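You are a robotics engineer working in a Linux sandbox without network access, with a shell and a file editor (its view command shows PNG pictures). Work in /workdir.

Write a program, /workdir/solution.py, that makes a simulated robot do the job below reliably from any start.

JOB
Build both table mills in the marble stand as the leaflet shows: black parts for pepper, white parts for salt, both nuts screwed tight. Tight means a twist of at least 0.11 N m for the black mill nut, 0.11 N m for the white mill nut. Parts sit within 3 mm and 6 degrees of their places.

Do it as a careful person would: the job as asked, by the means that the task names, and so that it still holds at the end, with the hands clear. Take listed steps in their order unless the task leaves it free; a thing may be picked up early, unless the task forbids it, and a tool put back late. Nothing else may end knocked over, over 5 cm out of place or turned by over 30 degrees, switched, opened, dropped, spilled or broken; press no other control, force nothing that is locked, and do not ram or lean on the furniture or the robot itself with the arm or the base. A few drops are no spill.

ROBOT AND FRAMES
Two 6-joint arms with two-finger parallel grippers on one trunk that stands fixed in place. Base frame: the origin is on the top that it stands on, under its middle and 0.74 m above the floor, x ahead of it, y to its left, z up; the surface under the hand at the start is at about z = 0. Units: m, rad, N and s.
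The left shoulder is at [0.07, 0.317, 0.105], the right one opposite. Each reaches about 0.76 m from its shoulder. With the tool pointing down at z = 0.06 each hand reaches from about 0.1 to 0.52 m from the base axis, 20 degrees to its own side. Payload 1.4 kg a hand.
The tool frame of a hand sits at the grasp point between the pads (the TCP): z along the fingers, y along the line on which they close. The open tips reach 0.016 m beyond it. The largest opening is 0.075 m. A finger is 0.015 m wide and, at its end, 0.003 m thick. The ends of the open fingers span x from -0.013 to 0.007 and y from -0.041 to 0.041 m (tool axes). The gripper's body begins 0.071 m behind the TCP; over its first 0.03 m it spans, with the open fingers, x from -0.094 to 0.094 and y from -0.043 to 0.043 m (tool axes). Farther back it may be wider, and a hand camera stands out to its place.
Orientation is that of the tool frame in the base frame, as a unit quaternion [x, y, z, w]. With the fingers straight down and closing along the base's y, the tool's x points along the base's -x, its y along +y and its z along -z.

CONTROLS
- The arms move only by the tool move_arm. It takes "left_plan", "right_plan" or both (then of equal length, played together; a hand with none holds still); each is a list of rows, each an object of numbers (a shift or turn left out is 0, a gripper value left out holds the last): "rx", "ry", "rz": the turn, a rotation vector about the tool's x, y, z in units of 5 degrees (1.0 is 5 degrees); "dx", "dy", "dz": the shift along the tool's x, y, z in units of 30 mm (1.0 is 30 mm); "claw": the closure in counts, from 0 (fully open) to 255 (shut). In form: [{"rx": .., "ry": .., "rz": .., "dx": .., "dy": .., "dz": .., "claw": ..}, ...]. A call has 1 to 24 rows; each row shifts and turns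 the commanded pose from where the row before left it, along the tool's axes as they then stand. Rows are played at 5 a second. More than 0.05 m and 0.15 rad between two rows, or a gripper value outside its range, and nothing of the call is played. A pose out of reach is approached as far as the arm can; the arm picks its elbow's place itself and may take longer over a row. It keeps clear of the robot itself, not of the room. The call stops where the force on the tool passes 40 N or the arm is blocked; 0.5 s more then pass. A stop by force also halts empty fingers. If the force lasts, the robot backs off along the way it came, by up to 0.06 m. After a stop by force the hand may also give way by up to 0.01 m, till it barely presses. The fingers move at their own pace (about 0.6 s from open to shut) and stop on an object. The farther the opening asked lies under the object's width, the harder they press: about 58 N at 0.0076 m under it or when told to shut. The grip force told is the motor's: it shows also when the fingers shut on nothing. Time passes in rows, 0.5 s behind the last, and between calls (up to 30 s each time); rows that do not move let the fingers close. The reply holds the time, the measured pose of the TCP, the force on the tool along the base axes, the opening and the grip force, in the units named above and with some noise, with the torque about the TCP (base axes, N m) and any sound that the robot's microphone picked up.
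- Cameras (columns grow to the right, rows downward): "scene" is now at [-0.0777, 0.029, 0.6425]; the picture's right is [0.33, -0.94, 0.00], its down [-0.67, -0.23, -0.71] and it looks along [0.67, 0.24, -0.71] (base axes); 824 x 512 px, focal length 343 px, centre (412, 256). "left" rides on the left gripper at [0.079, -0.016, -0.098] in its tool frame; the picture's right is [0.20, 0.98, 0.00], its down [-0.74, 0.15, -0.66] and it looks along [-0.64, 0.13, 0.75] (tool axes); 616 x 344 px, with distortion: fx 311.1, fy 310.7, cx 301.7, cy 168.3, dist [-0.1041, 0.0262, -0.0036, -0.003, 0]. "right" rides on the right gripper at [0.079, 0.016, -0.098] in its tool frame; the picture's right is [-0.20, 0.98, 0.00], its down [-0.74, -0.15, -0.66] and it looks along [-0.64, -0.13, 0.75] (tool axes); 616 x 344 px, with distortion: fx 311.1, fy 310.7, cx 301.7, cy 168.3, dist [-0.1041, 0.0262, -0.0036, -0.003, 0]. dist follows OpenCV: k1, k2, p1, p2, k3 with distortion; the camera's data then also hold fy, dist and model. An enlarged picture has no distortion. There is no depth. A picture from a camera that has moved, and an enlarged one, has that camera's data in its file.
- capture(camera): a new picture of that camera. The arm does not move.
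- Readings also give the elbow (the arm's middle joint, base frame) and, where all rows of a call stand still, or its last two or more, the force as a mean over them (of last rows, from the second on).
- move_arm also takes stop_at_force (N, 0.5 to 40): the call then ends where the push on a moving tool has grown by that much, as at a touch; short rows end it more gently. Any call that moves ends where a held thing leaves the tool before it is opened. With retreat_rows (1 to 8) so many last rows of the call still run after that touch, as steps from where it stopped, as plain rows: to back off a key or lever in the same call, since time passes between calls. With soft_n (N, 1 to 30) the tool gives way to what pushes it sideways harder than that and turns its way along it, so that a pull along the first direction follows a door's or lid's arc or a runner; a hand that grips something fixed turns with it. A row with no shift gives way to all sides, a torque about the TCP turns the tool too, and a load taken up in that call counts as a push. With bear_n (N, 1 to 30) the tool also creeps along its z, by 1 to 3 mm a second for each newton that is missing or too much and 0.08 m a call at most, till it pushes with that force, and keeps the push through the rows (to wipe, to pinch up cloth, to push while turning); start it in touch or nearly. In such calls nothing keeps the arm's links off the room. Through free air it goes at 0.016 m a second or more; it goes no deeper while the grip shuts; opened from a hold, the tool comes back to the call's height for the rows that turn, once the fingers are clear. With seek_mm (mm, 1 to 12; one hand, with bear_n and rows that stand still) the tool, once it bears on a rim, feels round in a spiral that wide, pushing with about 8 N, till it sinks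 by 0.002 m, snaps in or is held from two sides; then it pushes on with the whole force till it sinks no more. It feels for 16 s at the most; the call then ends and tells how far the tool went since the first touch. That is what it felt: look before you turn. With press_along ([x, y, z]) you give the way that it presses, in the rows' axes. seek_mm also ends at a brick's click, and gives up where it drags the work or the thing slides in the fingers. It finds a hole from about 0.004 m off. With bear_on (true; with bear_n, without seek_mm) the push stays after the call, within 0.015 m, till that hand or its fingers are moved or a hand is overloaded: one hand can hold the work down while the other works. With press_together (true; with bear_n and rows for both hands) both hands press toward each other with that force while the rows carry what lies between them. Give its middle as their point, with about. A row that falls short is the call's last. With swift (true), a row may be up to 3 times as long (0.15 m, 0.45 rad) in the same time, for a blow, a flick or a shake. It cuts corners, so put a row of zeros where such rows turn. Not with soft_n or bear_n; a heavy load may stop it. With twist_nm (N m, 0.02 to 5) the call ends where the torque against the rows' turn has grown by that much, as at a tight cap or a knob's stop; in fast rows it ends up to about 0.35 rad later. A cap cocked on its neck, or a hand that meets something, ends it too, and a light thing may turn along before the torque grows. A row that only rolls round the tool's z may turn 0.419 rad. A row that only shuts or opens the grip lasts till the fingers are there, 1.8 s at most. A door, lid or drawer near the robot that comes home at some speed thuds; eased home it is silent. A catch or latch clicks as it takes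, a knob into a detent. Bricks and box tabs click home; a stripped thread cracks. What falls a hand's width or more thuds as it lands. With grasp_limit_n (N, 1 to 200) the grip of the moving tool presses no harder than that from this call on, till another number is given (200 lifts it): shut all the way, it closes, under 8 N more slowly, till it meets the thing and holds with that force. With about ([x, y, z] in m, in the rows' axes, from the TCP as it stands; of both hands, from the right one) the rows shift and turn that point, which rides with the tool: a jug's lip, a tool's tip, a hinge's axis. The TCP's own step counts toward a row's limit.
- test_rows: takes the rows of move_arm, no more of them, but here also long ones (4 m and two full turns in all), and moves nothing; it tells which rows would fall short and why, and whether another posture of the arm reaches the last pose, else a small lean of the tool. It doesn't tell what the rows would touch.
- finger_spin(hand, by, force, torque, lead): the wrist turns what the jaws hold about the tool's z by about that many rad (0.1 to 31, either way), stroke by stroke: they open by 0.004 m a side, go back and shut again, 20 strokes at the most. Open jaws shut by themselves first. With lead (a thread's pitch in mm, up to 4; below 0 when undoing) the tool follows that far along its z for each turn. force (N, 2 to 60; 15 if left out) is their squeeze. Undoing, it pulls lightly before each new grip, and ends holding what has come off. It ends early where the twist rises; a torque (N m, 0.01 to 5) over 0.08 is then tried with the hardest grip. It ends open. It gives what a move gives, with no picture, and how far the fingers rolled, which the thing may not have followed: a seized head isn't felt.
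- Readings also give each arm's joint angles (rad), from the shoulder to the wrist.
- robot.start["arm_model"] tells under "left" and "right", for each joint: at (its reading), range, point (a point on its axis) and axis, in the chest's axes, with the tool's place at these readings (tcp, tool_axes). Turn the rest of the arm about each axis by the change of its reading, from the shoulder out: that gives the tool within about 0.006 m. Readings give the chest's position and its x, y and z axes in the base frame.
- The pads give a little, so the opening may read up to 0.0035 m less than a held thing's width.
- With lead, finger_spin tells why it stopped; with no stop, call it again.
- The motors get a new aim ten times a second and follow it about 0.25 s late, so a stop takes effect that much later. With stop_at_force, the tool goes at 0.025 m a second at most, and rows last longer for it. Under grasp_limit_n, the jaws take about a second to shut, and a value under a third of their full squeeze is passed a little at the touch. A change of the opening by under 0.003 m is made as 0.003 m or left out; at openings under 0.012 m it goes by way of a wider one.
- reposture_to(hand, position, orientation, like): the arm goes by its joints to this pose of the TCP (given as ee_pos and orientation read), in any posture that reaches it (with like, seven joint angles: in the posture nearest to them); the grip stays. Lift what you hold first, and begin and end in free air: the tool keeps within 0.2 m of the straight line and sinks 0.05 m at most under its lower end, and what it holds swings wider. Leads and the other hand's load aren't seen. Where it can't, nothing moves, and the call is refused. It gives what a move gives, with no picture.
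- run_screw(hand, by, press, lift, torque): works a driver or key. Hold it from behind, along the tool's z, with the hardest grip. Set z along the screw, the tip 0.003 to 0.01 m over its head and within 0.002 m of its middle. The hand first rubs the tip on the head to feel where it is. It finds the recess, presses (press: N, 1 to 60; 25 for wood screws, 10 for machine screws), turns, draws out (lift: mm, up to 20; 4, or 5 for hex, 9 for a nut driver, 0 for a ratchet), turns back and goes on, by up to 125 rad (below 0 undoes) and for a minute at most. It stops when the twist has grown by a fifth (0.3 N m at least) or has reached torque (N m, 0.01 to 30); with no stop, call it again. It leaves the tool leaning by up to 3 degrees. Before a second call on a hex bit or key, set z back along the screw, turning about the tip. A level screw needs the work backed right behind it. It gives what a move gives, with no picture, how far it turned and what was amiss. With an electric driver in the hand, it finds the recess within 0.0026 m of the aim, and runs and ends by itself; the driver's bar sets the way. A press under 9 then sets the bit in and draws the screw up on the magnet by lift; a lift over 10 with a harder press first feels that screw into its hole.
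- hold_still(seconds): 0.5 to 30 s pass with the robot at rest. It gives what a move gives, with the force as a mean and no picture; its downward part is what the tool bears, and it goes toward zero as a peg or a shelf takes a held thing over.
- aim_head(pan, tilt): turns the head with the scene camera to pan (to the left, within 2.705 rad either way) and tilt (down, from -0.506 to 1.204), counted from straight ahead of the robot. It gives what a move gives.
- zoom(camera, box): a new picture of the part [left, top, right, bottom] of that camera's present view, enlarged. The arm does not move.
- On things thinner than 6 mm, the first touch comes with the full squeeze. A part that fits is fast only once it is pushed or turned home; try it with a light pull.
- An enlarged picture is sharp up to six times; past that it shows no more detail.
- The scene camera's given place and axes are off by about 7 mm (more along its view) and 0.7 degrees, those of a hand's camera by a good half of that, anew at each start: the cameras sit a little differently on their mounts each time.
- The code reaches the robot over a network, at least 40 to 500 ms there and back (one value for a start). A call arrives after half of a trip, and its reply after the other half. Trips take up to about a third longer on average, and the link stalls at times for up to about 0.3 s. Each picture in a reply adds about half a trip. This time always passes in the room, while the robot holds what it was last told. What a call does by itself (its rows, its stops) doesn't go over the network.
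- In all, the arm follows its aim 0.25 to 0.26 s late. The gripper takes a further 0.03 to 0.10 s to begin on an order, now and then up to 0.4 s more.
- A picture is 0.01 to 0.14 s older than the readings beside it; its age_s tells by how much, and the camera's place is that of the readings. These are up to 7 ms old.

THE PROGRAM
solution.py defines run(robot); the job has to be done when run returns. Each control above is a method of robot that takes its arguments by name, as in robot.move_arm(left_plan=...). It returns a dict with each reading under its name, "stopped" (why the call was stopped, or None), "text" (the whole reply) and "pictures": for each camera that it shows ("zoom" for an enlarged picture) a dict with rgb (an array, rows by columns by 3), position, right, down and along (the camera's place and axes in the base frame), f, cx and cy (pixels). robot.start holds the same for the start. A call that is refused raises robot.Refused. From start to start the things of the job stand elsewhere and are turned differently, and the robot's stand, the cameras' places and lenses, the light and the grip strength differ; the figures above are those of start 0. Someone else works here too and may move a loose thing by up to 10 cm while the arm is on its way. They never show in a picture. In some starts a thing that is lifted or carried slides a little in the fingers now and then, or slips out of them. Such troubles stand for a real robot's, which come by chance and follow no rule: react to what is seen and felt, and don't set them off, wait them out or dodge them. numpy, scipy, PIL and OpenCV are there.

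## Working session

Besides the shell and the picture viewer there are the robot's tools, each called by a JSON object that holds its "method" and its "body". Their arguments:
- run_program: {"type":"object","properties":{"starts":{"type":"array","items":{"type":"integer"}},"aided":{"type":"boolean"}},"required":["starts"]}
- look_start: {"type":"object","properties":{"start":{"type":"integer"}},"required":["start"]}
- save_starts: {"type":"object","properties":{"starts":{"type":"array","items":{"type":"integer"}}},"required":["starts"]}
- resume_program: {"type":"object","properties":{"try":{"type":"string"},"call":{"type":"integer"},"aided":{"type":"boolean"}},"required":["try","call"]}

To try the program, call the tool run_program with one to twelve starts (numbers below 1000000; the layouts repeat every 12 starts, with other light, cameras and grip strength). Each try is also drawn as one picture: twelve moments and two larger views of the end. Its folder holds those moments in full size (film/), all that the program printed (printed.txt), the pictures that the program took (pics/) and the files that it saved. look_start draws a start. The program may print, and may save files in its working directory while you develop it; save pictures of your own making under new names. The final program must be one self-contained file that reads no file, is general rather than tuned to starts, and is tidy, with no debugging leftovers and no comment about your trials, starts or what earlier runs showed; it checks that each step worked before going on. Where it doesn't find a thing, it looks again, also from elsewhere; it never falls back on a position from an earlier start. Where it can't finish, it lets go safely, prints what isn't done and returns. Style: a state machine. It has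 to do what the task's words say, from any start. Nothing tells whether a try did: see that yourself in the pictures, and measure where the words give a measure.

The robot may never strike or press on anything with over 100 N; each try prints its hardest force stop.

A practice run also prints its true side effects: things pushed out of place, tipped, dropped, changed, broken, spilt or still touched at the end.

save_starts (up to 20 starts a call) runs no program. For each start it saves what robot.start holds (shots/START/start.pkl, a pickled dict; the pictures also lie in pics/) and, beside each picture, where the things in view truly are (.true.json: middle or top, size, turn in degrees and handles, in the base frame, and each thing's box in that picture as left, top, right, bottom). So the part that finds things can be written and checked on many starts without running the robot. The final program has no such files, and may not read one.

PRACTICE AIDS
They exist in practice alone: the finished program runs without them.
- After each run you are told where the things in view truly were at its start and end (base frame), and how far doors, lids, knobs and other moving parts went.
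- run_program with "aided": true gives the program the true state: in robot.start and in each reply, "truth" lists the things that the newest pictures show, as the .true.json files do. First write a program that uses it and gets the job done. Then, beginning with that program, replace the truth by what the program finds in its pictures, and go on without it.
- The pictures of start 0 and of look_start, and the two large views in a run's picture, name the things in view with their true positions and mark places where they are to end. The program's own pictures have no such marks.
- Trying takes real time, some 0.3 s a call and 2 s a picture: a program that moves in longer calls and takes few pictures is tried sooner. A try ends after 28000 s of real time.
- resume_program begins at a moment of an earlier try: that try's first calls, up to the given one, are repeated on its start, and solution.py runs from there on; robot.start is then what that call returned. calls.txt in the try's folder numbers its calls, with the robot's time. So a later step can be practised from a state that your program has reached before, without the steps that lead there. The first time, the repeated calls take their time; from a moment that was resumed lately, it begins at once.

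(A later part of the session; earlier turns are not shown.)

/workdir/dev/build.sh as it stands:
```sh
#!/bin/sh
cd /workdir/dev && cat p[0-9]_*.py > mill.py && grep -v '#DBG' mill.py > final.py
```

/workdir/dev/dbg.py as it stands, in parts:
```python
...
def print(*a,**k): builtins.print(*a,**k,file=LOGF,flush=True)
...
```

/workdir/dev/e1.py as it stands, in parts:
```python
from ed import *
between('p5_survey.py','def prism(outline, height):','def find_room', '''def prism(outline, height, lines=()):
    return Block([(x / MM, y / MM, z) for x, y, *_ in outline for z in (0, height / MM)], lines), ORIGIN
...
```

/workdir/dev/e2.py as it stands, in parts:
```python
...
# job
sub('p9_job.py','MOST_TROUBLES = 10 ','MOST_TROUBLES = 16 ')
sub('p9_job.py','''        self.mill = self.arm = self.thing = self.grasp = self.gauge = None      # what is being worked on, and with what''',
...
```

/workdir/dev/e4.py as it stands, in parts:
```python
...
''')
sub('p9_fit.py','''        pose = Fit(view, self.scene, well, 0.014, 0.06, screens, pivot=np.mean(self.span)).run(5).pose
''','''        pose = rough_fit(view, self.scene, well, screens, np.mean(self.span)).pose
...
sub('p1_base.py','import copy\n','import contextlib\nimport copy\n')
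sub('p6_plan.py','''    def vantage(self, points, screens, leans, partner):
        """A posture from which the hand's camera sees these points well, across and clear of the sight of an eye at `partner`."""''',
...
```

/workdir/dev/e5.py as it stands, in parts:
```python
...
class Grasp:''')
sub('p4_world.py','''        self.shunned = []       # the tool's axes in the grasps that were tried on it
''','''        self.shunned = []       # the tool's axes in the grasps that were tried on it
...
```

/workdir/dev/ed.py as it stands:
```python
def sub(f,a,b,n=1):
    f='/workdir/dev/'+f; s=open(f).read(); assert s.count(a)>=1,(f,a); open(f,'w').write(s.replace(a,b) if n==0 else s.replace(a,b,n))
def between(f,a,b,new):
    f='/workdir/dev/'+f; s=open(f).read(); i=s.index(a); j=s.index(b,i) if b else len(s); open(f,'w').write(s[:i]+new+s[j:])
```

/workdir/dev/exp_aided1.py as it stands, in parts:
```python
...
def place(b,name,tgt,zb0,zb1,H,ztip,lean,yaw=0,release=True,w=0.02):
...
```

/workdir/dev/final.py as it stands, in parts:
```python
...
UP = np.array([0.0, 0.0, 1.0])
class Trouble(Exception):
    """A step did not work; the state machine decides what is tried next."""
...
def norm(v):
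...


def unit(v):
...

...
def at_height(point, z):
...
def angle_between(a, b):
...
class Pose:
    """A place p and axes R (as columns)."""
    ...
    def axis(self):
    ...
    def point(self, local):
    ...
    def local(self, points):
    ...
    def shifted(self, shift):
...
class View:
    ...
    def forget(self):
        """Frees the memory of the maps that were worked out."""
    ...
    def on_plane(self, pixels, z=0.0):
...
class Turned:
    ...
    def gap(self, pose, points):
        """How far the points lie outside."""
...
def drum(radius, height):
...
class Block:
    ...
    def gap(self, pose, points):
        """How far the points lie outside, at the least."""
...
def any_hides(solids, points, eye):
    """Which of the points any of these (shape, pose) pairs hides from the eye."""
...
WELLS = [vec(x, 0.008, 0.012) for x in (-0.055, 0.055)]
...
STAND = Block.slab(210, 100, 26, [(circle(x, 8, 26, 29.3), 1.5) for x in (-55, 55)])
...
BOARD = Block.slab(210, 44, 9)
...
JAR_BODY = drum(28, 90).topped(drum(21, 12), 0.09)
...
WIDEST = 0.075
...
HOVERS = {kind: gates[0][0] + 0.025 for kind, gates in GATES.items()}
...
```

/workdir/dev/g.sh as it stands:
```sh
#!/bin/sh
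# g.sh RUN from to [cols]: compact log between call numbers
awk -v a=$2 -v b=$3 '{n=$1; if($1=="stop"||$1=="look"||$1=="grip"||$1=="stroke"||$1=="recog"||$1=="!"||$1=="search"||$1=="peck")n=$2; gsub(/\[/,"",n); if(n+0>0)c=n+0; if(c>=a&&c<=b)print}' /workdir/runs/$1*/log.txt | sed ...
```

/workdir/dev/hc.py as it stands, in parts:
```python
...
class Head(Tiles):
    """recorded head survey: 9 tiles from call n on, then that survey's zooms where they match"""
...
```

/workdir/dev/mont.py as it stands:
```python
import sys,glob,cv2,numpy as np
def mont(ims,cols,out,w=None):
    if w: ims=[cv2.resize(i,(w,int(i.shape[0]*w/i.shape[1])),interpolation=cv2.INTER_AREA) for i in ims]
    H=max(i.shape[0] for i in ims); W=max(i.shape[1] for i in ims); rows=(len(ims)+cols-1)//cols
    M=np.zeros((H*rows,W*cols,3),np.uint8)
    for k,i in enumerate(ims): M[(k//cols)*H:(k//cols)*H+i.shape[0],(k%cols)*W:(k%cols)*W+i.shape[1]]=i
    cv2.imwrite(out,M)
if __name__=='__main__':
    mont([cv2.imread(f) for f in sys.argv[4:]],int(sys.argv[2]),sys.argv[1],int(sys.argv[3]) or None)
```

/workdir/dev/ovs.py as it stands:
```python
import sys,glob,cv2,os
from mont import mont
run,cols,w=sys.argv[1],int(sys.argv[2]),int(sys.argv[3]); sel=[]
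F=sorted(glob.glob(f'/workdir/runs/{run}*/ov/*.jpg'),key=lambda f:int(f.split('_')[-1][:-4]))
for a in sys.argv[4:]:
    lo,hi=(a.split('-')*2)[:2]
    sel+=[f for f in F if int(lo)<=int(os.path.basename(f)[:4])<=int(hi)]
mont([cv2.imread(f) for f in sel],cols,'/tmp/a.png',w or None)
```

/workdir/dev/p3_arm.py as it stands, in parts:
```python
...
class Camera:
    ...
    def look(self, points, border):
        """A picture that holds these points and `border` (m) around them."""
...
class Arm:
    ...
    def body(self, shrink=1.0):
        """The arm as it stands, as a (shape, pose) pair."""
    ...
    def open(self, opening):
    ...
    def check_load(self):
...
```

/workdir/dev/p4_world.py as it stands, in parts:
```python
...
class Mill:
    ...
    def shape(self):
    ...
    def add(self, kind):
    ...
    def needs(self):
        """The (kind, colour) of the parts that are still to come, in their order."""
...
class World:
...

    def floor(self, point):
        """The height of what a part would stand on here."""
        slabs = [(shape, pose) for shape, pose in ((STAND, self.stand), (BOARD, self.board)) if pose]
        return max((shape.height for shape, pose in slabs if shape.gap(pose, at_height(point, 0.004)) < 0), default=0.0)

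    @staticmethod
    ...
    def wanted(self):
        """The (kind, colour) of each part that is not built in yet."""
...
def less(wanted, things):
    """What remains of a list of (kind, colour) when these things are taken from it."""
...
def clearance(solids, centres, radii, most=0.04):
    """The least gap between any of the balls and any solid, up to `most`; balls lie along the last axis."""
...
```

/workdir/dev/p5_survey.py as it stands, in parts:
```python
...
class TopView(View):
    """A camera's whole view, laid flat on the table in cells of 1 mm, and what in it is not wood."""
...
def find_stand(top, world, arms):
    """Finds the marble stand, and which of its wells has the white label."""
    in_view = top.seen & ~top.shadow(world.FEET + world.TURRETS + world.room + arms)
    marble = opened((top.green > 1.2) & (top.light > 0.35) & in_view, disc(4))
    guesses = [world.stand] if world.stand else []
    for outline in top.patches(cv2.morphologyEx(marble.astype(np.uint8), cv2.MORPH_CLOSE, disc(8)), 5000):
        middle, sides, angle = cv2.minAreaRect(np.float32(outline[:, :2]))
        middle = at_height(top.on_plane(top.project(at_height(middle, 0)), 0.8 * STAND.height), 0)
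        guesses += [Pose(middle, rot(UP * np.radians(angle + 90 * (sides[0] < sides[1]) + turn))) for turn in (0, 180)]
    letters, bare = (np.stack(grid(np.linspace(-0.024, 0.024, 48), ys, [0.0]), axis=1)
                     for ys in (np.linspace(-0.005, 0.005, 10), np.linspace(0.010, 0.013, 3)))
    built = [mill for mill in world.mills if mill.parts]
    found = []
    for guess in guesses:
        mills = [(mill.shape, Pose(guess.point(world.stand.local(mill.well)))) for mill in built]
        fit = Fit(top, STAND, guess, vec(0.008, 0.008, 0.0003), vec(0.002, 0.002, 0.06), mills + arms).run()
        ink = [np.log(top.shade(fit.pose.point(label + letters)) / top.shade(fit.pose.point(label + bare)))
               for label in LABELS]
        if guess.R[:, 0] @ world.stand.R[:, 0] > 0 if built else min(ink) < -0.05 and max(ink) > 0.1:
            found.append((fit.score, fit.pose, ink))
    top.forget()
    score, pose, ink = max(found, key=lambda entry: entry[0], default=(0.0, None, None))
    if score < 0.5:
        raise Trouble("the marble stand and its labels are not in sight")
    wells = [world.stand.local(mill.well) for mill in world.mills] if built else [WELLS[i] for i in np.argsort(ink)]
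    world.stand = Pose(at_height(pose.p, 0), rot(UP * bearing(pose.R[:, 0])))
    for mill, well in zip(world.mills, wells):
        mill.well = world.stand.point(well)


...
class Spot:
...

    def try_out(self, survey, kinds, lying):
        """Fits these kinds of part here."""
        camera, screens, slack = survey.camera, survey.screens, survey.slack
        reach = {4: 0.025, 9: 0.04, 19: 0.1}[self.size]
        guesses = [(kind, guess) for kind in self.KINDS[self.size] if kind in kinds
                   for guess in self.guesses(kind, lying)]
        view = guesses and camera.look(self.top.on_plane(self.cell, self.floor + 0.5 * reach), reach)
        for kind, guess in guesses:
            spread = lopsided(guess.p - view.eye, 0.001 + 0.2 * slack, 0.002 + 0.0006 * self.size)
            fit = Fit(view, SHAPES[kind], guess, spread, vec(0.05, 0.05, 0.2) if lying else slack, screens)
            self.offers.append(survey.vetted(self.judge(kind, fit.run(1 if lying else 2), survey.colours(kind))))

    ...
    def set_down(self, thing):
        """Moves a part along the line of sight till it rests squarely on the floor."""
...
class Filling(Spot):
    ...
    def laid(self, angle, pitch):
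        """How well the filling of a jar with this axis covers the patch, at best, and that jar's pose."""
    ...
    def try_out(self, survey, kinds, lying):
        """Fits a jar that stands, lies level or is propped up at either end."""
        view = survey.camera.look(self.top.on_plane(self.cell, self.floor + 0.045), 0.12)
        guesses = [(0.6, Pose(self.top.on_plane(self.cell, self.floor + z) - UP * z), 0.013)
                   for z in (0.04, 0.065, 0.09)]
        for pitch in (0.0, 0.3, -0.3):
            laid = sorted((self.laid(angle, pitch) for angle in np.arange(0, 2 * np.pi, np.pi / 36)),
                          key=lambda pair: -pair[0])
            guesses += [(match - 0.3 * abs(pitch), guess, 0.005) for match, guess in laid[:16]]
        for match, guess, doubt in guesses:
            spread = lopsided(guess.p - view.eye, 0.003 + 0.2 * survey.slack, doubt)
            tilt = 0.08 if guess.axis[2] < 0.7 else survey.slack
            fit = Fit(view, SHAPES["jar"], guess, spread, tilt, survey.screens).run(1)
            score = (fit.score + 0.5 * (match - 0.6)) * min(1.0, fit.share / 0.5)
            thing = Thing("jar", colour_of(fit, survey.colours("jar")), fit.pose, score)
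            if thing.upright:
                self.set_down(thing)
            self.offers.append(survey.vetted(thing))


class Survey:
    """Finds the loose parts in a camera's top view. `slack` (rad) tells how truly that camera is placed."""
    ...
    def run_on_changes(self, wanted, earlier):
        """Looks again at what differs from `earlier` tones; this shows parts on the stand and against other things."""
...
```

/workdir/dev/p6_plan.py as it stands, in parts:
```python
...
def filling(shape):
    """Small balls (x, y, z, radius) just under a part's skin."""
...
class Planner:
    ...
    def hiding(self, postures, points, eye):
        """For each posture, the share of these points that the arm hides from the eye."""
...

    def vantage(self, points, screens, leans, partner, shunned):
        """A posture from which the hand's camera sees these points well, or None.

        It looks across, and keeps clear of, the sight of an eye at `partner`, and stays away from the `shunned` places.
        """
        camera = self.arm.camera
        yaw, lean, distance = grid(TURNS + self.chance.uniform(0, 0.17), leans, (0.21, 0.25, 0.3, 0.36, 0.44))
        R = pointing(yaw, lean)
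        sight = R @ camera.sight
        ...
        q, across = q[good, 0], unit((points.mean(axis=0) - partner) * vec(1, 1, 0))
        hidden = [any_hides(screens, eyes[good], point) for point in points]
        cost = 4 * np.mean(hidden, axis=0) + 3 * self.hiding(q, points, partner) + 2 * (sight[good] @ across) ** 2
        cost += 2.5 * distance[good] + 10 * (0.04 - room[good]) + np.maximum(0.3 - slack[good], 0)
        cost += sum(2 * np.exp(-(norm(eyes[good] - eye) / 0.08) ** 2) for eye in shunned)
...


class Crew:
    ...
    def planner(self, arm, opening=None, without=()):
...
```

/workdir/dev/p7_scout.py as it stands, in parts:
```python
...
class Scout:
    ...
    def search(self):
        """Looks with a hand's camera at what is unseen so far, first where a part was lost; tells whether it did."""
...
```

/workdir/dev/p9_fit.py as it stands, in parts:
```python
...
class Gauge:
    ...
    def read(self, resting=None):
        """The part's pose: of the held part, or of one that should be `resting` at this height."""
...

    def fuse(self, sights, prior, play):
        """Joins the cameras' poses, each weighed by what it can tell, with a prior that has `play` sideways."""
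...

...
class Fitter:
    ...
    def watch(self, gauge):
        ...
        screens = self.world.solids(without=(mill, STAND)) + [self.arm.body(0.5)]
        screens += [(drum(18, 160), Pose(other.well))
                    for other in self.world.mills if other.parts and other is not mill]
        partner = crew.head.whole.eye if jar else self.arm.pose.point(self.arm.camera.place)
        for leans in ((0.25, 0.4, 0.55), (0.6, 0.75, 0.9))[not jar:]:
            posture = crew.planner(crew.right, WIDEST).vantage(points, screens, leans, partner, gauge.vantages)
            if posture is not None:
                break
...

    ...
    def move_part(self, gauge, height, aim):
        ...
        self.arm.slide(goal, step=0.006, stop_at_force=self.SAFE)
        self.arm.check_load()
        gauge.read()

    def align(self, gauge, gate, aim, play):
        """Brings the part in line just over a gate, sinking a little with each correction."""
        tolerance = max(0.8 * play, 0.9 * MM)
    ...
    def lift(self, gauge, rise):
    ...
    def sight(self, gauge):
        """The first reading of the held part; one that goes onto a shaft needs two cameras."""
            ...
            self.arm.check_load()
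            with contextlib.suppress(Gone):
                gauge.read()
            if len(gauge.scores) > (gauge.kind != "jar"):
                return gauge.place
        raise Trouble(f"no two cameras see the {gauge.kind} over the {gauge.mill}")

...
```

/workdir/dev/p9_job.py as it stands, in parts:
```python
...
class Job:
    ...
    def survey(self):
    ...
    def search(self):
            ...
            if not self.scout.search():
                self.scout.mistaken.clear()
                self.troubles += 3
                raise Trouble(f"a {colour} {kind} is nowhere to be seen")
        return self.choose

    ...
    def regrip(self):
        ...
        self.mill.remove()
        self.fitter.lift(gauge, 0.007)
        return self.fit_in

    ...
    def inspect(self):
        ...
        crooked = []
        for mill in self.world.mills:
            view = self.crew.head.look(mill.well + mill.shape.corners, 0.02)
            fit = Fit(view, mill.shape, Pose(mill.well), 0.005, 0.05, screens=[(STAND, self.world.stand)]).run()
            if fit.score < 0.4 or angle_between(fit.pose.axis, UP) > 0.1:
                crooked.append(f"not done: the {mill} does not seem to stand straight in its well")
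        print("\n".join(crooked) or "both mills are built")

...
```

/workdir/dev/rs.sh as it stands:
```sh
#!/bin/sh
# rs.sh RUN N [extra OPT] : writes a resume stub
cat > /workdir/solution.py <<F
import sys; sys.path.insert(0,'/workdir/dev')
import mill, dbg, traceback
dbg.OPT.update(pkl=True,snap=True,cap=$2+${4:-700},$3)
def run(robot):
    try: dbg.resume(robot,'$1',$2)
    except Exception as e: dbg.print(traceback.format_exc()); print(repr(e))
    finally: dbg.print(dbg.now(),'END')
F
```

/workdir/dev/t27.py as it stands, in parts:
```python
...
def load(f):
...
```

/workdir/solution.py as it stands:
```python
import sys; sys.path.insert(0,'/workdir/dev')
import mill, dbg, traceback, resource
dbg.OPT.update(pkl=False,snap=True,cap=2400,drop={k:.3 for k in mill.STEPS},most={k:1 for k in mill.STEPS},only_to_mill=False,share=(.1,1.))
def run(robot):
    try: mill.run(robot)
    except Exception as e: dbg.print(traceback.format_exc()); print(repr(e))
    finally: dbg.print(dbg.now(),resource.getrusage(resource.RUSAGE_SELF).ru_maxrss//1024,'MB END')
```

```bash
cd /workdir/dev; cat > /tmp/e.py <<'E'
from ed import *
# 1 backdrop
sub('p6_plan.py','def vantage(self, points, screens, leans, partner, shunned):','def vantage(self, points, screens, lookalikes, leans, partner, shunned):')
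sub('p6_plan.py','''        It looks across, and keeps clear of, the sight of an eye at `partner`, and stays away from the `shunned` places.
''','''        No `lookalikes` should show behind them. It looks across, and keeps clear of, the sight of an eye at `partner`,
        and stays away from the `shunned` places.
''')
sub('p6_plan.py','''        hidden = [any_hides(screens, eyes[good], point) for point in points]
        cost = 4 * np.mean(hidden, axis=0) + 3 * self.hiding(q, points, partner) + 2 * (sight[good] @ across) ** 2
''','''        cost = np.mean([4 * any_hides(screens + lookalikes, eyes[good], point)
                        + 1.5 * any_hides(lookalikes, 2 * point - eyes[good], point) for point in points], axis=0)
        cost += 3 * self.hiding(q, points, partner) + 2 * (sight[good] @ across) ** 2
''')
sub('p9_fit.py','''        screens += [(drum(18, 160), Pose(other.well))
                    for other in self.world.mills if other.parts and other is not mill]
''','''        others = [(drum(18, 160), Pose(other.well)) for other in self.world.mills if other.parts and other is not mill]
''')
sub('p9_fit.py','''            posture = crew.planner(crew.right, WIDEST).vantage(points, screens, leans, partner, gauge.vantages)
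''','''            posture = crew.planner(crew.right, WIDEST).vantage(points, screens, others, leans, partner, gauge.vantages)
''')
# 2 seated
sub('p9_fit.py','''                with contextlib.suppress(Gone):
                    if max(places, default=0.0) < 1.2 and gauge.read(resting=height) and len(gauge.scores) >= witnesses:
                        places[sum(gauge.scores) + 0.1 * (height == high)] = gauge.place
''','''                if max(places, default=0.0) < 1.2 and gauge.sees(height, witnesses):
                    places[sum(gauge.scores) + 0.1 * (height == high)] = gauge.place
''')
sub('p9_fit.py','''    def fuse(self, sights, prior, play):''','''    def sees(self, resting, witnesses):
        """Whether this many cameras see the part about this height, one of them clearly."""
        with contextlib.suppress(Gone):
            self.read(resting)
        return len(self.scores) >= witnesses and max(self.scores) > 0.56

    def fuse(self, sights, prior, play):''')
# 5 tilt guard
sub('p9_fit.py','''        self.arm.check_load()
        gauge.read()
        return stopped
''','''        self.arm.check_load()
        if angle_between(gauge.read().axis, UP) > 0.3:
            raise Trouble(f"the {gauge.kind} has turned in the fingers")
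        return stopped
''')
# 4 regrip
sub('p9_job.py','''        self.fitter.lift(gauge, 0.007)
''','''        beside = norm(gauge.spot) > 0.004
        self.fitter.lift(gauge, max(0.007, (HOVERS[gauge.kind] - gauge.place.p[2]) * beside))
''')
# 3 search
sub('p9_job.py','''                self.scout.mistaken.clear()
                self.troubles += 3
''','''                self.scout.mistaken.clear()
                self.mill.add(kind)     # unchecked: it may have fallen into place
                self.troubles += 2
''')
# 7 stand
between('p5_survey.py','''        if guess.R[:, 0] @ world.stand.R[:, 0] > 0 if built''','''    world.stand = Pose(at_height(pose.p, 0)''','''        if min(ink) < -0.05 and max(ink) > 0.1 and not built:
            found.append((fit.score, fit.pose, [WELLS[i] for i in np.argsort(ink)]))
        elif world.stand and guess.R[:, 0] @ world.stand.R[:, 0] > 0:
            found.append((fit.score, fit.pose, [world.stand.local(mill.well) for mill in world.mills]))
    top.forget()
    score, pose, wells = max(found, key=lambda entry: entry[0], default=(0.0, None, None))
    if score < 0.5:
        raise Trouble("the marble stand and its labels are not in sight")
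''')
# 6 propped
sub('p4_world.py','''    def floor(self, point):
        """The height of what a part would stand on here."""
        slabs = [(shape, pose) for shape, pose in ((STAND, self.stand), (BOARD, self.board)) if pose]
        return max((shape.height for shape, pose in slabs if shape.gap(pose, at_height(point, 0.004)) < 0), default=0.0)
''','''    def slabs(self):
        return [(shape, pose) for shape, pose in ((STAND, self.stand), (BOARD, self.board)) if pose]

    def floor(self, point):
        """The height of what a part would stand on here."""
        under = [shape.height for shape, pose in self.slabs() if shape.gap(pose, at_height(point, 0.004)) < 0]
        return max(under, default=0.0)
''')
sub('p5_survey.py','''    def try_out(self, survey, kinds, lying):
        """Fits a jar that stands''','''    def propped(self, pose, slabs):
        """A fallen jar's pose, drawn along the line of sight till it is out of what it lies on."""
        shifts = unit(self.top.eye - pose.p) * np.arange(0, 0.05, 0.003)[:, None]
        bodies = pose.point(filling(JAR_BODY)[:, :3]) + shifts[:, None]
        return pose.shifted(shifts[np.argmax(np.minimum(clearance(slabs, bodies, 0.0), bodies[..., 2].min(axis=1)) > 0)])

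    def try_out(self, survey, kinds, lying):
        """Fits a jar that stands''')
sub('p5_survey.py','''            guesses += [(match - 0.3 * abs(pitch), guess, 0.005) for match, guess in laid[:16]]
''','''            guesses += [(match - 0.3 * abs(pitch), self.propped(guess, slabs), 0.005) for match, guess in laid[:16]]
''')
sub('p5_survey.py','''        view = survey.camera.look(self.top.on_plane(self.cell, self.floor + 0.045), 0.12)
''','''        view, slabs = survey.camera.look(self.top.on_plane(self.cell, self.floor + 0.045), 0.12), survey.world.slabs()
''')
sub('p5_survey.py','''            if thing.upright:
                self.set_down(thing)
            self.offers''','''            if thing.upright:
                self.set_down(thing)
            else:
                thing.pose = self.propped(thing.pose, slabs)
            self.offers''')
E
PYTHONPATH=. python /tmp/e.py; sh build.sh; python lint.py
cat > t49.py <<'E'
"""lying jars: head estimate against truth"""
from hc import *
import time
C=[('039_start62',82,145,[312,358,49]),('039_start62',154,213,[312,358,49]),('039_start62',221,278,[312,358,49]),('039_start62',286,344,[312,358,49]),('036_start49',137,179,[133,290,26]),('036_start49',188,227,[133,290,26]),('036_start49',332,374,[133,290,26]),('036_start49',593,631,[123,295,25]),('036_start57',69,115,[199,162,26]),('039_start68',74,122,[471,182,26]),('031_start27',71,110,[326,92,45])]
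C+=[(r[0],r[1],r[2],r[3][0]*1000) for r in pickle.load(open('jars.pkl','rb'))]
for run,n,snap,T in C[int(sys.argv[1]):int(sys.argv[2])]:
    job=pickle.load(open(f'../runs/{run}/snap/{snap}.pkl','rb')); cam=Head(run,n,job.crew.head.error); top=TopView(cam,3); w=job.world
    first=np.load(f'../runs/{run}/snap/first.npy').astype(np.float32); t0=time.time()
    s=Survey(cam,top,w,[a.body(.85) for a in job.crew.arms],.01,lambda t:True)
    want=[x for x in w.wanted() if x[0] in('jar','crown')]
    r=s.run(want); k=len(r)
    if less(want,r): s.run_on_changes(want,first)
    print(run,n,np.array(T),[(str(x),round(float(x.score),2),x.middle*1000-T,round(float(x.pose.axis[2]),2),i>=k) for i,x in enumerate(r) if x.kind=='jar' and (x.lying or norm(x.middle*1000-T)<60)],'lack',less(want,r),round(time.time()-t0,1),flush=True)
E
python t49.py 0 14 > /tmp/o1 2>&1 & python t49.py 14 40 > /tmp/o2 2>&1; wait; cat /tmp/o1 /tmp/o2
```

```text
unused local try_out {'kinds', 'lying'}
attrs never read set()
039_start62 82 [312 358  49] [('black jar', 0.83, array([-3.9, -4.4,  3.7]), -0.06, False)] lack [] 16.6
039_start62 154 [312 358  49] [('black jar', 0.86, array([-4. , -4.6,  3.8]), -0.06, False)] lack [] 16.1
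039_start62 221 [312 358  49] [('black jar', 0.88, array([-4. , -4.6,  3.8]), -0.06, False)] lack [] 17.1
039_start62 286 [312 358  49] [('black jar', 0.85, array([-3.7, -4.3,  3.4]), -0.06, False)] lack [] 16.0
036_start49 137 [133 290  26] [('white jar', 0.57, array([  1.7, -46.2,   5.5]), -0.26, True)] lack [] 21.6
036_start49 188 [133 290  26] [('white jar', 0.56, array([  3.4, -22.6,  -0.2]), -0.03, True)] lack [] 21.4
036_start49 332 [133 290  26] [('white jar', 0.57, array([  1.5, -46.1,   5.7]), -0.28, True)] lack [] 21.4
036_start49 593 [123 295  25] [] lack [] 19.1
036_start57 69 [199 162  26] [] lack [] 1.8
039_start68 74 [471 182  26] [('black jar', 0.69, array([-0.1,  0. ,  0. ]), 0.0, False)] lack [] 16.4
031_start27 71 [326  92  45] [('black jar', 0.76, array([ 0.7,  0.4, -0.5]), 0.23, False)] lack [] 23.9
030_start12 116 [274. -28.  26.] [('black jar', 0.76, array([-1.7,  0.6,  5.1]), -0.03, False)] lack [] 17.1
030_start12 174 [274. -28.  26.] [('white jar', 0.81, array([-47.2, 118.3,   0.6]), -0.04, False), ('black jar', 0.77, array([0. , 0.3, 2.5]), -0.02, False)] lack [] 16.2
030_start12 459 [83.  5. 26.] [('white jar', 0.81, array([148.5, 103. ,   1.2]), -0.04, False), ('black jar', 0.8, array([-1. , -1.5,  2.9]), -0.05, False)] lack [] 16.5
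030_start15 109 [284.5 -14.7  28. ] [('white jar', 0.69, array([-0.6, -0.3,  0.5]), -0.02, False)] lack [] 17.3
030_start15 262 [158.8 113.1  28. ] [('white jar', 0.86, array([-2.1, -1.8,  0.9]), -0.03, False)] lack [] 17.2
030_start15 321 [355. -63.  26.] [('white jar', 0.66, array([ 1. , -0.8,  0.7]), -0.02, False)] lack [] 17.8
030_start15 421 [361. -28.  26.] [('white jar', 0.71, array([-0.5, -0.5,  2.1]), -0.02, False)] lack [] 16.5
030_start16 116 [147. 159.  26.] [('black jar', 0.71, array([-1.2, -0.8,  3.9]), -0.04, False)] lack [] 18.1
030_start16 311 [ 405. -104.   26.] [('black jar', 0.77, array([-0.3, -0.4,  0.3]), -0.03, False)] lack [] 16.4
030_start16 564 [365. 483.  26.] [] lack [] 1.4
030_start17 159 [262.  68.  26.] [] lack [] 1.4
030_start19 126 [331.7 -76.7  28. ] [('black jar', 0.7, array([-1.1,  0.3,  1.9]), -0.04, False)] lack [] 17.7
030_start19 192 [369.1 -59.   28. ] [('black jar', 0.77, array([ 2. , -1. , -2.7]), -0.03, False)] lack [] 16.4
030_start19 474 [ 251. -127.   26.] [('white jar', 0.8, array([ 0. , -0. ,  0.3]), -0.05, False)] lack [] 15.0
030_start19 818 [369. -39.  26.] [('white jar', 0.64, array([-2. , -0. ,  1.8]), -0.03, False)] lack [] 16.7
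030_start20 131 [474. 244.  49.] [('black jar', 0.74, array([ 1. ,  0.8, -2.1]), 0.31, False)] lack [] 17.3
030_start20 193 [474. 244.  49.] [('white jar', 0.63, array([ -82.4, -221.1,  -20.8]), -0.03, False), ('black jar', 0.73, array([ 1.6,  1. , -2.6]), 0.31, True)] lack [] 23.4
```

```bash
cd /workdir/dev; cat > /tmp/e.py <<'E'
from ed import *
sub('p9_job.py','''        for mill in self.world.mills:
            if mill.needs():
                print(f"not done: the {mill} lacks''','''        for mill in self.world.mills:
            if not mill.checked:
                print(f"not done: the {mill.parts[-1]} of the {mill} was not seen in its place")
            if mill.needs():
                print(f"not done: the {mill} lacks''')
E
PYTHONPATH=. python /tmp/e.py; sh build.sh; python lint.py; ls ../runs/039_start66/snap | sort -n | head -12 | tr '\n' ' '; echo; ls ../runs/039_start69/snap | sort -n | tr '\n' ' '; echo;  ls ../runs/039_start62/snap | sort -n | tr '\n' ' '; head -3 ../runs/039_start66/calls.txt; sed -n '340,346p' ../runs/039_start66/calls.txt | cut -c1-100
```

```text
unused local try_out {'lying', 'kinds'}
attrs never read set()
first.npy 38.pkl 85.pkl 133.pkl 187.pkl 234.pkl 343.pkl 425.pkl 513.pkl 557.pkl 621.pkl 832.pkl 
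first.npy 45.pkl 92.pkl 161.pkl 229.pkl 285.pkl 345.pkl 401.pkl 454.pkl 515.pkl 559.pkl 614.pkl 660.pkl 708.pkl 767.pkl 820.pkl 
first.npy 60.pkl 145.pkl 213.pkl 278.pkl 344.pkl 399.pkl 1 0.1 s capture
2 0.4 s capture
3 3.1 s move_arm
340 347.7 s zoom
341 348.3 s zoom
342 348.9 s zoom
343 349.8 s zoom
344 350.2 s zoom
345 350.7 s test_rows
346 353.9 s move_arm
```

```bash
cd /workdir/dev; sh rs.sh 039_start66 343 "until='cone'" 500; cat ../solution.py
```

```text
import sys; sys.path.insert(0,'/workdir/dev')
import mill, dbg, traceback
dbg.OPT.update(pkl=True,snap=True,cap=343+500,until='cone')
def run(robot):
    try: dbg.resume(robot,'039_start66',343)
    except Exception as e: dbg.print(traceback.format_exc()); print(repr(e))
    finally: dbg.print(dbg.now(),'END')
```

{"method": "resume_program", "body": {"try": "039_start66", "call": 343, "aided": true}}

```text
start 66: the program ran to its end; ended at 596 s after 227 calls; force stops 0; side effects: none; picture: runs/040_start66/film.png
truly, at the start (base frame, m): marble mill stand middle [0.395, 0.281, 0.013], turned 92.0 degrees; peppercorn jar middle [0.456, -0.12, 0.074], turned 90.0 degrees; mill spring middle [0.238, 0.095, 0.017], turned -112.0 degrees; black grinding ring middle [0.436, -0.045, 0.012], turned 68.0 degrees; black grinding cone middle [0.125, 0.014, 0.01], turned -112.0 degrees; steel mill crown middle [0.493, -0.294, 0.025], turned 43.0 degrees; rock salt jar middle [0.276, -0.214, 0.074], turned 151.0 degrees; mill spring middle [0.483, 0.184, 0.008], turned 120.0 degrees; white grinding ring middle [0.524, 0.258, 0.012], turned 119.0 degrees; white grinding cone middle [0.105, 0.143, 0.01], turned 12.0 degrees; steel mill crown middle [0.326, 0.047, 0.025], turned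 95.0 degrees; black mill nut middle [0.138, 0.237, 0.009], turned -56.0 degrees; white mill nut middle [0.263, -0.009, 0.009], turned -8.0 degrees; funnel bridge middle [0.4, -0.415, 0.018], turned 0.0 degrees; bar rest middle [0.4, -0.455, 0.007], turned 0.0 degrees; mill parts board middle [0.256, 0.184, 0.01], turned -91.0 degrees
truly, at the end (base frame, m): marble mill stand middle [0.395, 0.281, 0.013], turned 92.0 degrees; peppercorn jar middle [0.39, 0.225, 0.086], turned 124.0 degrees; black grinding ring middle [0.391, 0.225, 0.12], turned 78.0 degrees; black grinding cone middle [0.125, 0.014, 0.01], turned -112.0 degrees; steel mill crown middle [0.493, -0.294, 0.025], turned 43.0 degrees; rock salt jar middle [0.385, 0.335, 0.086], turned -142.0 degrees; mill spring middle [0.385, 0.335, 0.116], turned 114.0 degrees; white grinding ring middle [0.386, 0.335, 0.12], turned 99.0 degrees; white grinding cone middle [0.105, 0.143, 0.01], turned 12.0 degrees; steel mill crown middle [0.326, 0.047, 0.025], turned 95.0 degrees; black mill nut middle [0.138, 0.237, 0.009], turned -56.0 degrees; white mill nut middle [0.263, -0.009, 0.009], turned -8.0 degrees
RuntimeError('until')
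```

```bash
cd /workdir/dev; ls ../runs | tail -2; sh g.sh 040 343 520 190 | head -70; python sm.py 040
```

```text
039_start71
040_start66
 352 G [-8.5 0.7 95.4] 0.8 true [-9. 1. 96. 0. 0.] l[-6.9 0.5 92.9]0.68/0.72 r[-9.1 0.6 95.4]0.73/0.70
[352 t358 cpu9] REGRIP
the spring of the pepper mill does not sit right
 look 354 0.67 d1.2 [-0.2 0.7 59.2]
 look 356 0.65 d1.2 [1.4 1.4 40.1]
 look 358 0.65 d1.3 [1. 0.1 25.7]
 363 G [-6.8 0.6 173.6] 1.7 true [-7. 0. 173. 0. 0.] l[-5.2 0.4 172.2]0.65/0.54 r[-6.8 0.6 173.7]0.75/0.59 h0.65[-4. 0.3 170.] e[-5.1 0.3 172.2]
 366 G [-6.3 0.5 174.] 2.2 true [-7. 0. 173. 0. 0.] l[-4.4 0.4 172.8]0.63/0.62 r[-6.6 0.7 173.7]0.76/0.60 h0.72[-4.2 0.4 169.7] e[-6.8 0.6 173.6]
 370 G [-1.6 -0.6 157.4] 1.6 true [-2. -1. 156. 1. 0.] l[-0. -0.7 156.4]0.66/0.60 r[-1.9 -0.4 157.1]0.72/0.39 h0.62[0.3 -0.6 153.5] e[-1.7 0.5 158.]
 374 G [1.9 -0.8 152.9] 0.8 true [-1. 0. 156. 2. 0.] l[1.1 -0.6 155.6]0.68/0.60 r[-1.3 -1.4 148.2]0.76/0.41 h0.64[0.2 -1.7 146.1] e[-0.8 -0.7 156.8]
 378 G [0.3 -0.2 152.5] 0.3 true [-3. 0. 155. 2. 0.] l[-0.5 -0.1 154.8]0.67/0.58 r[-2.8 -0.8 147.9]0.76/0.37 h0.58[-1. -1. 146.] e[0.4 -0.4 152.7]
 382 G [0.2 -0.3 144.6] 1.3 true [-4. 0. 148. 2. 0.] l[-0.7 -0.1 147.4]0.67/0.56 r[-2.7 -0.6 140.2]0.60/0.41 h0.56[-0.3 -0.7 137.9] e[0.5 -0. 144.8]
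 peck 382 ok [0.4 -0.3] play 1.5 next [0.2 -0.2]
 386 G [9.6 -1.2 142.3] 5.1 true [2. -1. 147. 6. 5.] l[0.2 -0.5 147.9]0.67/0.61 r[10.2 -1.4 141.7]0.47/0.37 h0.55[12.8 -1.6 139.8] e[7.4 -0.2 143.5]
 peck 386 MISS [10.3 -1.3] play 0.7 next [0. 0.]
 390 G [4.1 -0.3 142.3] 6.2 true [-1. 0. 147. 7. 2.] l[-0.4 0.2 146.5]0.65/0.54 r[3. -0.4 140.]0.59/0.52 h0.55[6.4 -0.6 137.8] e[5.6 -1.4 142.1]
 peck 390 MISS [4.9 -0.4] play 0.7 next [0. 0.]
 394 G [-0.9 0.4 144.3] 5.7 true [-4. 1. 148. 6. 0.] l[-1.6 0.6 146.8]0.66/0.56 r[-3.3 1. 139.6]0.81/0.42 h0.52[-1.3 0.9 140.2] e[-0.5 0.7 141.8]
 peck 394 MISS [-0.1 0.2] play 0.7 next [0.2 -0.5]
 398 G [-13. 3.1 133.3] 2.4 true [-15. 3. 136. 3. 0.] l[-13.1 3.2 134.7]0.63/0.63 r[-15.1 1.8 130.3]0.58/0.43 h0.58[-12.5 1.7 128.] e[-11.8 2.2 134.1]
 peck 398 ok [-12.7 3.1] play 0.7 next [0.2 -0.5]
 403 G [-10.4 1.7 95.6] 1.1 true [-11. 2. 96. 0. 0.] l[-7. 1.6 91.9]0.70/0.71 r[-11.3 1.9 95.5]0.69/0.72
[403 t414 cpu17] REGRIP
the spring of the pepper mill does not sit right
 look 405 0.69 d1.1 [1. -0.1 62.6]
 look 407 0.68 d1.0 [2. 0.1 41.6]
 look 409 0.68 d1.1 [2.8 -0.3 25.4]
 414 G [-9. 2.9 173.] 2.8 true [-10. 3. 172. 0. 0.] l[-8.1 2.9 172.1]0.64/0.57 r[-8.9 3. 173.2]0.83/0.58 h0.53[-5.7 2.6 167.6] e[-8.6 1.7 171.2]
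 417 G [-8.6 3.1 173.6] 2.6 true [-10. 3. 172. 0. 0.] l[-6.7 3. 172.4]0.63/0.57 r[-8.8 3.3 173.3]0.82/0.55 h0.56[-7.1 2.9 170.5] e[-9. 2.9 173.]
 421 G [-1. 0.6 157.1] 2.3 true [-4. 1. 157. 1. 0.] l[-0.9 0.6 156.7]0.65/0.59 r[-0.7 0.9 157.5]0.73/0.36 h0.65[1.3 0.7 153.8] e[-2.9 0. 158.7]
 425 G [-0.6 -0.7 155.8] 0.7 true [-3. -1. 155. 3. 0.] l[0.1 -0.8 155.2]0.67/0.57 r[-0.5 -0.6 155.9]0.71/0.37 h0.66[1.4 -0.8 152.3] e[-0.6 -0.3 155.8]
 429 G [0.7 -0.9 148.6] 1.2 true [-1. -2. 147. 4. 1.] l[1.3 -0.9 148.1]0.68/0.55 r[0.8 -0.6 148.7]0.55/0.48 h0.69[2.8 -0.7 145.4] e[3.3 -1.1 147.6]
 peck 429 MISS [0.9 -0.9] play 1.5 next [-0.2 0.2]
 433 G [-2.3 -0. 149.] 3.8 true [0. 0. 148. 5. 2.] l[1.2 -0.3 147.]0.67/0.53 r[-2.6 0.1 148.8]0.65/0.49 h0.65[0.4 -0.1 145.] e[2.9 1.1 148.6]
 peck 433 MISS [-1.8 -0.3] play 1.5 next [0.2 0.8]
 437 G [-0.8 0.9 143.8] 1.8 true [-1. 1. 143. 3. 0.] l[1.1 0.8 142.8]0.70/0.53 r nopart e[-6.3 0.4 144.2]
 peck 437 ok [-0.6 0.9] play 1.5 next [-0.2 0.8]
 441 G [-0.6 0.8 134.] 2.4 true [-1. 1. 133. 3. 0.] l[1.8 0.7 132.4]0.65/0.50 r[-0.6 1.5 134.1]0.89/0.38 h0.60[2.3 1.3 130.7] e[-0. 1.9 134.]
 peck 441 ok [-0.3 0.8] play 0.7 next [-0.2 0.8]
 446 G [0.5 -0.2 96.1] 0.5 true [0. 0. 96. 0. 0.] l[1.3 -0.2 95.7]0.70/0.76 r[0.2 0.1 95.6]0.75/0.67
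the spring of the pepper mill is in place
[451 t465 cpu25] PICK left white ring [527.7 259.5 12.] lean 0.54 side 0.0 open 0.054 hold 0.012
 recog 454 ring+1.0:0.95/1.01 ring+1.0:0.95/1.01 nut-1.0:0.52/0.52 nut+1.0:0.40/0.37 pale 2.44 det 0.55 off [-3. -4.8 -1.8]
 look 457 0.92 d0.3 [3.4 3.1 60.]
 look 459 0.89 d0.2 [3.8 -0.6 38.9]
 look 461 0.84 d0.2 [3.6 1.3 26.2]
 look 463 0.86 d0.2 [3.1 0.6 25.8]
 grip 466 [3.1 0. 25.8] -> [3.1 0.1 25.2] [-0.5 -0. -0.9] w 0.0328 0.77
[466 t481 cpu26] DELIVER
 475 G [-0.4 0.9 174.2] 2.0 true [0. 1. 174. 2. 0.] l[-1. 0.7 174.5]0.75/0.71 r[-0.6 0.8 174.]0.71/0.89 h0.57[-1.9 1.7 172.5] e[-0.3 0.3 173.9]
 479 G [-2.9 -0.1 158.2] 0.4 true [-3. 0. 157. 0. 0.] l[-3.2 -0.2 158.6]0.78/0.68 r[-3.3 -0.4 157.8]0.81/0.76 h0.50[-3.2 -0.2 158.6] e[-3. 0.6 158.9]
 483 G [-0.5 0.6 157.] 0.5 true [-1. 0. 156. 1. 0.] l[-1. 0.4 157.3]0.76/0.72 r[-0.7 0.3 156.8]0.85/0.78 h0.61[-1.6 1.1 155.1] e[-0.6 -0.5 156.7]
 487 G [0.3 -0.6 112.2] 0.7 true [0. -1. 112. 0. 0.] l[-0.2 -0.7 112.5]0.69/0.72 r[0.1 -1. 112.1]0.76/0.82 h0.48[-0.2 -0.7 112.5] e[-0.3 -0.2 112.5]
 491 G [-0.4 -0.7 110.9] 0.6 true [0. -1. 111. 0. 0.] l[-0.8 -0.8 111.1]0.70/0.71 r[-0.6 -1.2 110.9]0.76/0.81 h0.48[-0.8 -0.8 111.1] e[-0.4 -0.4 111.2]
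 no mill in right 495
 495 G [1.2 0.1 99.5] 3.6 true [4. -1. 100. 3. 5.] l[1. 0. 99.7]0.64/0.63 e[9. -0.2 101.6]
 peck 495 ok [1.9 -0.] play 0.95 next [0.8 0.]
 502 G [0.8 0. 96.2] 0.0 true [1. 0. 96. 0. 0.] l[0.6 -0. 96.3]0.65/0.80 r[0.8 -0.1 96.1]0.79/0.91
the ring of the salt mill is in place
[506 t528 cpu39] PICK left black ring [438.1 -45.3 12.] lean 0.35 side 0.0 open 0.054 hold 0.012
 recog 509 ring+1.0:0.89/0.94 ring+1.0:0.88/0.94 nut+1.0:0.36/0.32 nut-1.0:0.31/0.27 pale 0.25 det 0.33 off [-5.7 -2.9 -0.3]
 look 512 0.88 d0.2 [-3.1 1.4 60.3]
 look 514 0.88 d0.2 [4. 1.3 42.1]
 look 516 0.89 d0.2 [2.2 -0.2 26.4]
 grip 519 [2.2 0. 26.4] -> [0.8 0.1 23.3] [-0.3 -0. -0.9] w 0.033 0.8
[519 t544 cpu40] DELIVER
040_start66 
   @352  the spring of the pepper mill does not sit right
   @403 oxxxo the spring of the pepper mill does not sit right
   spp:xxoo/21e0.5 ris:o/7e0.5 rip:o/10e0.5 
   @519  Traceback (most recent call last):
   @519  try: dbg.resume(robot,'039_start66',343)
   @519  RuntimeError: until
   [570 t596 cpu51] END
```

```bash
cd /workdir/dev; cat > t50.py <<'E'
"""held reads: errors by kind"""
import glob,re,sys,numpy as np,collections
kind=sys.argv[1]; tot=0
for f in sorted(glob.glob('/workdir/runs/0[234]*/log.txt')):
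    if int(f.split('/')[-2][:3])<int(sys.argv[2]): continue
    pend=[]
    for l in open(f):
        s=l.strip()
        m=re.match(r'(\d+) G \[(.*?)\] \S+ true \[(.*?)\](.*)',s)
        if m and ' e[' in s: pend.append(m)
        k=re.match(r'the (\w+) of the \w+ mill (is in place|does not sit)',s) or re.match(r'fit_in: the (\w+) ',s)
        if 'PICK' in s: pend=[]
        if k:
            if k.group(1)==kind and pend:
                tot+=1; E=[]
                for m in pend:
                    t=np.array(m.group(3).split(),float); g=np.array(m.group(2).split(),float)
                    if t[4]>0.5: continue
                    r=re.search(r' r\[(.*?)\](\d\.\d+)/(\d\.\d+)(?: h(\d\.\d+)\[(.*?)\])?',m.group(4))
                    E.append((m.group(1),np.linalg.norm((g-t[:3])[:2]),(g-t[:3])[2],r and float(r.group(3)),r and r.group(5) and (np.array(r.group(5).split(),float)-t[:3])[2]))
                bad=[e for e in E if e[1]>2.2 or abs(e[2])>2.8]
                if bad: print(f.split('/')[-2],len(E),' '.join(f"{e[0]}:{e[1]:.1f},z{e[2]:.0f},s{e[3]},h{e[4] and round(e[4])}" for e in bad[:6]))
            pend=[]
print(tot)
E
python t50.py spring 27; python ovs.py 040 4 400 363 370 374 378 382 421 425 429 | true
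```

```text
027_start1 8 280:4.2,z-1,s0.7,h-2 284:2.7,z-1,s0.52,h-6 288:2.7,z-1,s0.55,h-5 292:2.7,z-0,s0.5,h-7 296:3.5,z-0,s0.56,h-7 304:3.3,z-1,s0.38,h-7
027_start2 7 203:2.8,z0,s0.68,h-3 207:2.9,z0,s0.66,h-3 215:2.6,z1,s0.74,h-1
027_start6 7 193:1.1,z3,sNone,hNone
031_start28 7 449:2.5,z1,s0.52,h-6
034_start42 13 226:6.8,z-5,sNone,hNone 229:7.1,z-5,sNone,hNone 239:3.9,z-3,sNone,hNone 244:2.5,z3,s0.44,h0 249:2.1,z6,s0.44,h3 254:1.2,z5,s0.46,h2
036_start39 10 197:2.4,z1,s0.69,h-2 205:9.1,z8,sNone,hNone 239:2.8,z-2,s0.71,h-8 243:2.9,z-3,s0.73,h-9 247:2.9,z-4,s0.74,h-10 279:2.9,z-2,s0.52,h-7
036_start54 6 282:5.7,z-4,sNone,hNone
036_start56 8 191:3.6,z-2,sNone,hNone 194:2.9,z-2,sNone,hNone
039_start61 10 292:7.3,z-4,sNone,hNone 316:2.6,z-0,s0.5,h-3
039_start63 5 239:2.3,z2,s0.6,h-2
039_start66 10 258:2.8,z1,s0.63,h-3 262:3.4,z1,s0.49,h-4 266:3.1,z1,s0.41,h-3 270:4.7,z-3,s0.43,h-9 274:4.3,z-3,s0.5,h-8 278:5.5,z-6,s0.51,h-15
040_start66 8 374:3.0,z-3,s0.41,h-10 378:3.3,z-2,s0.37,h-9 382:4.2,z-3,s0.41,h-10 394:3.2,z-4,s0.42,h-8
040_start66 6 421:3.0,z0,s0.36,h-3 425:2.4,z1,s0.37,h-3
69
```

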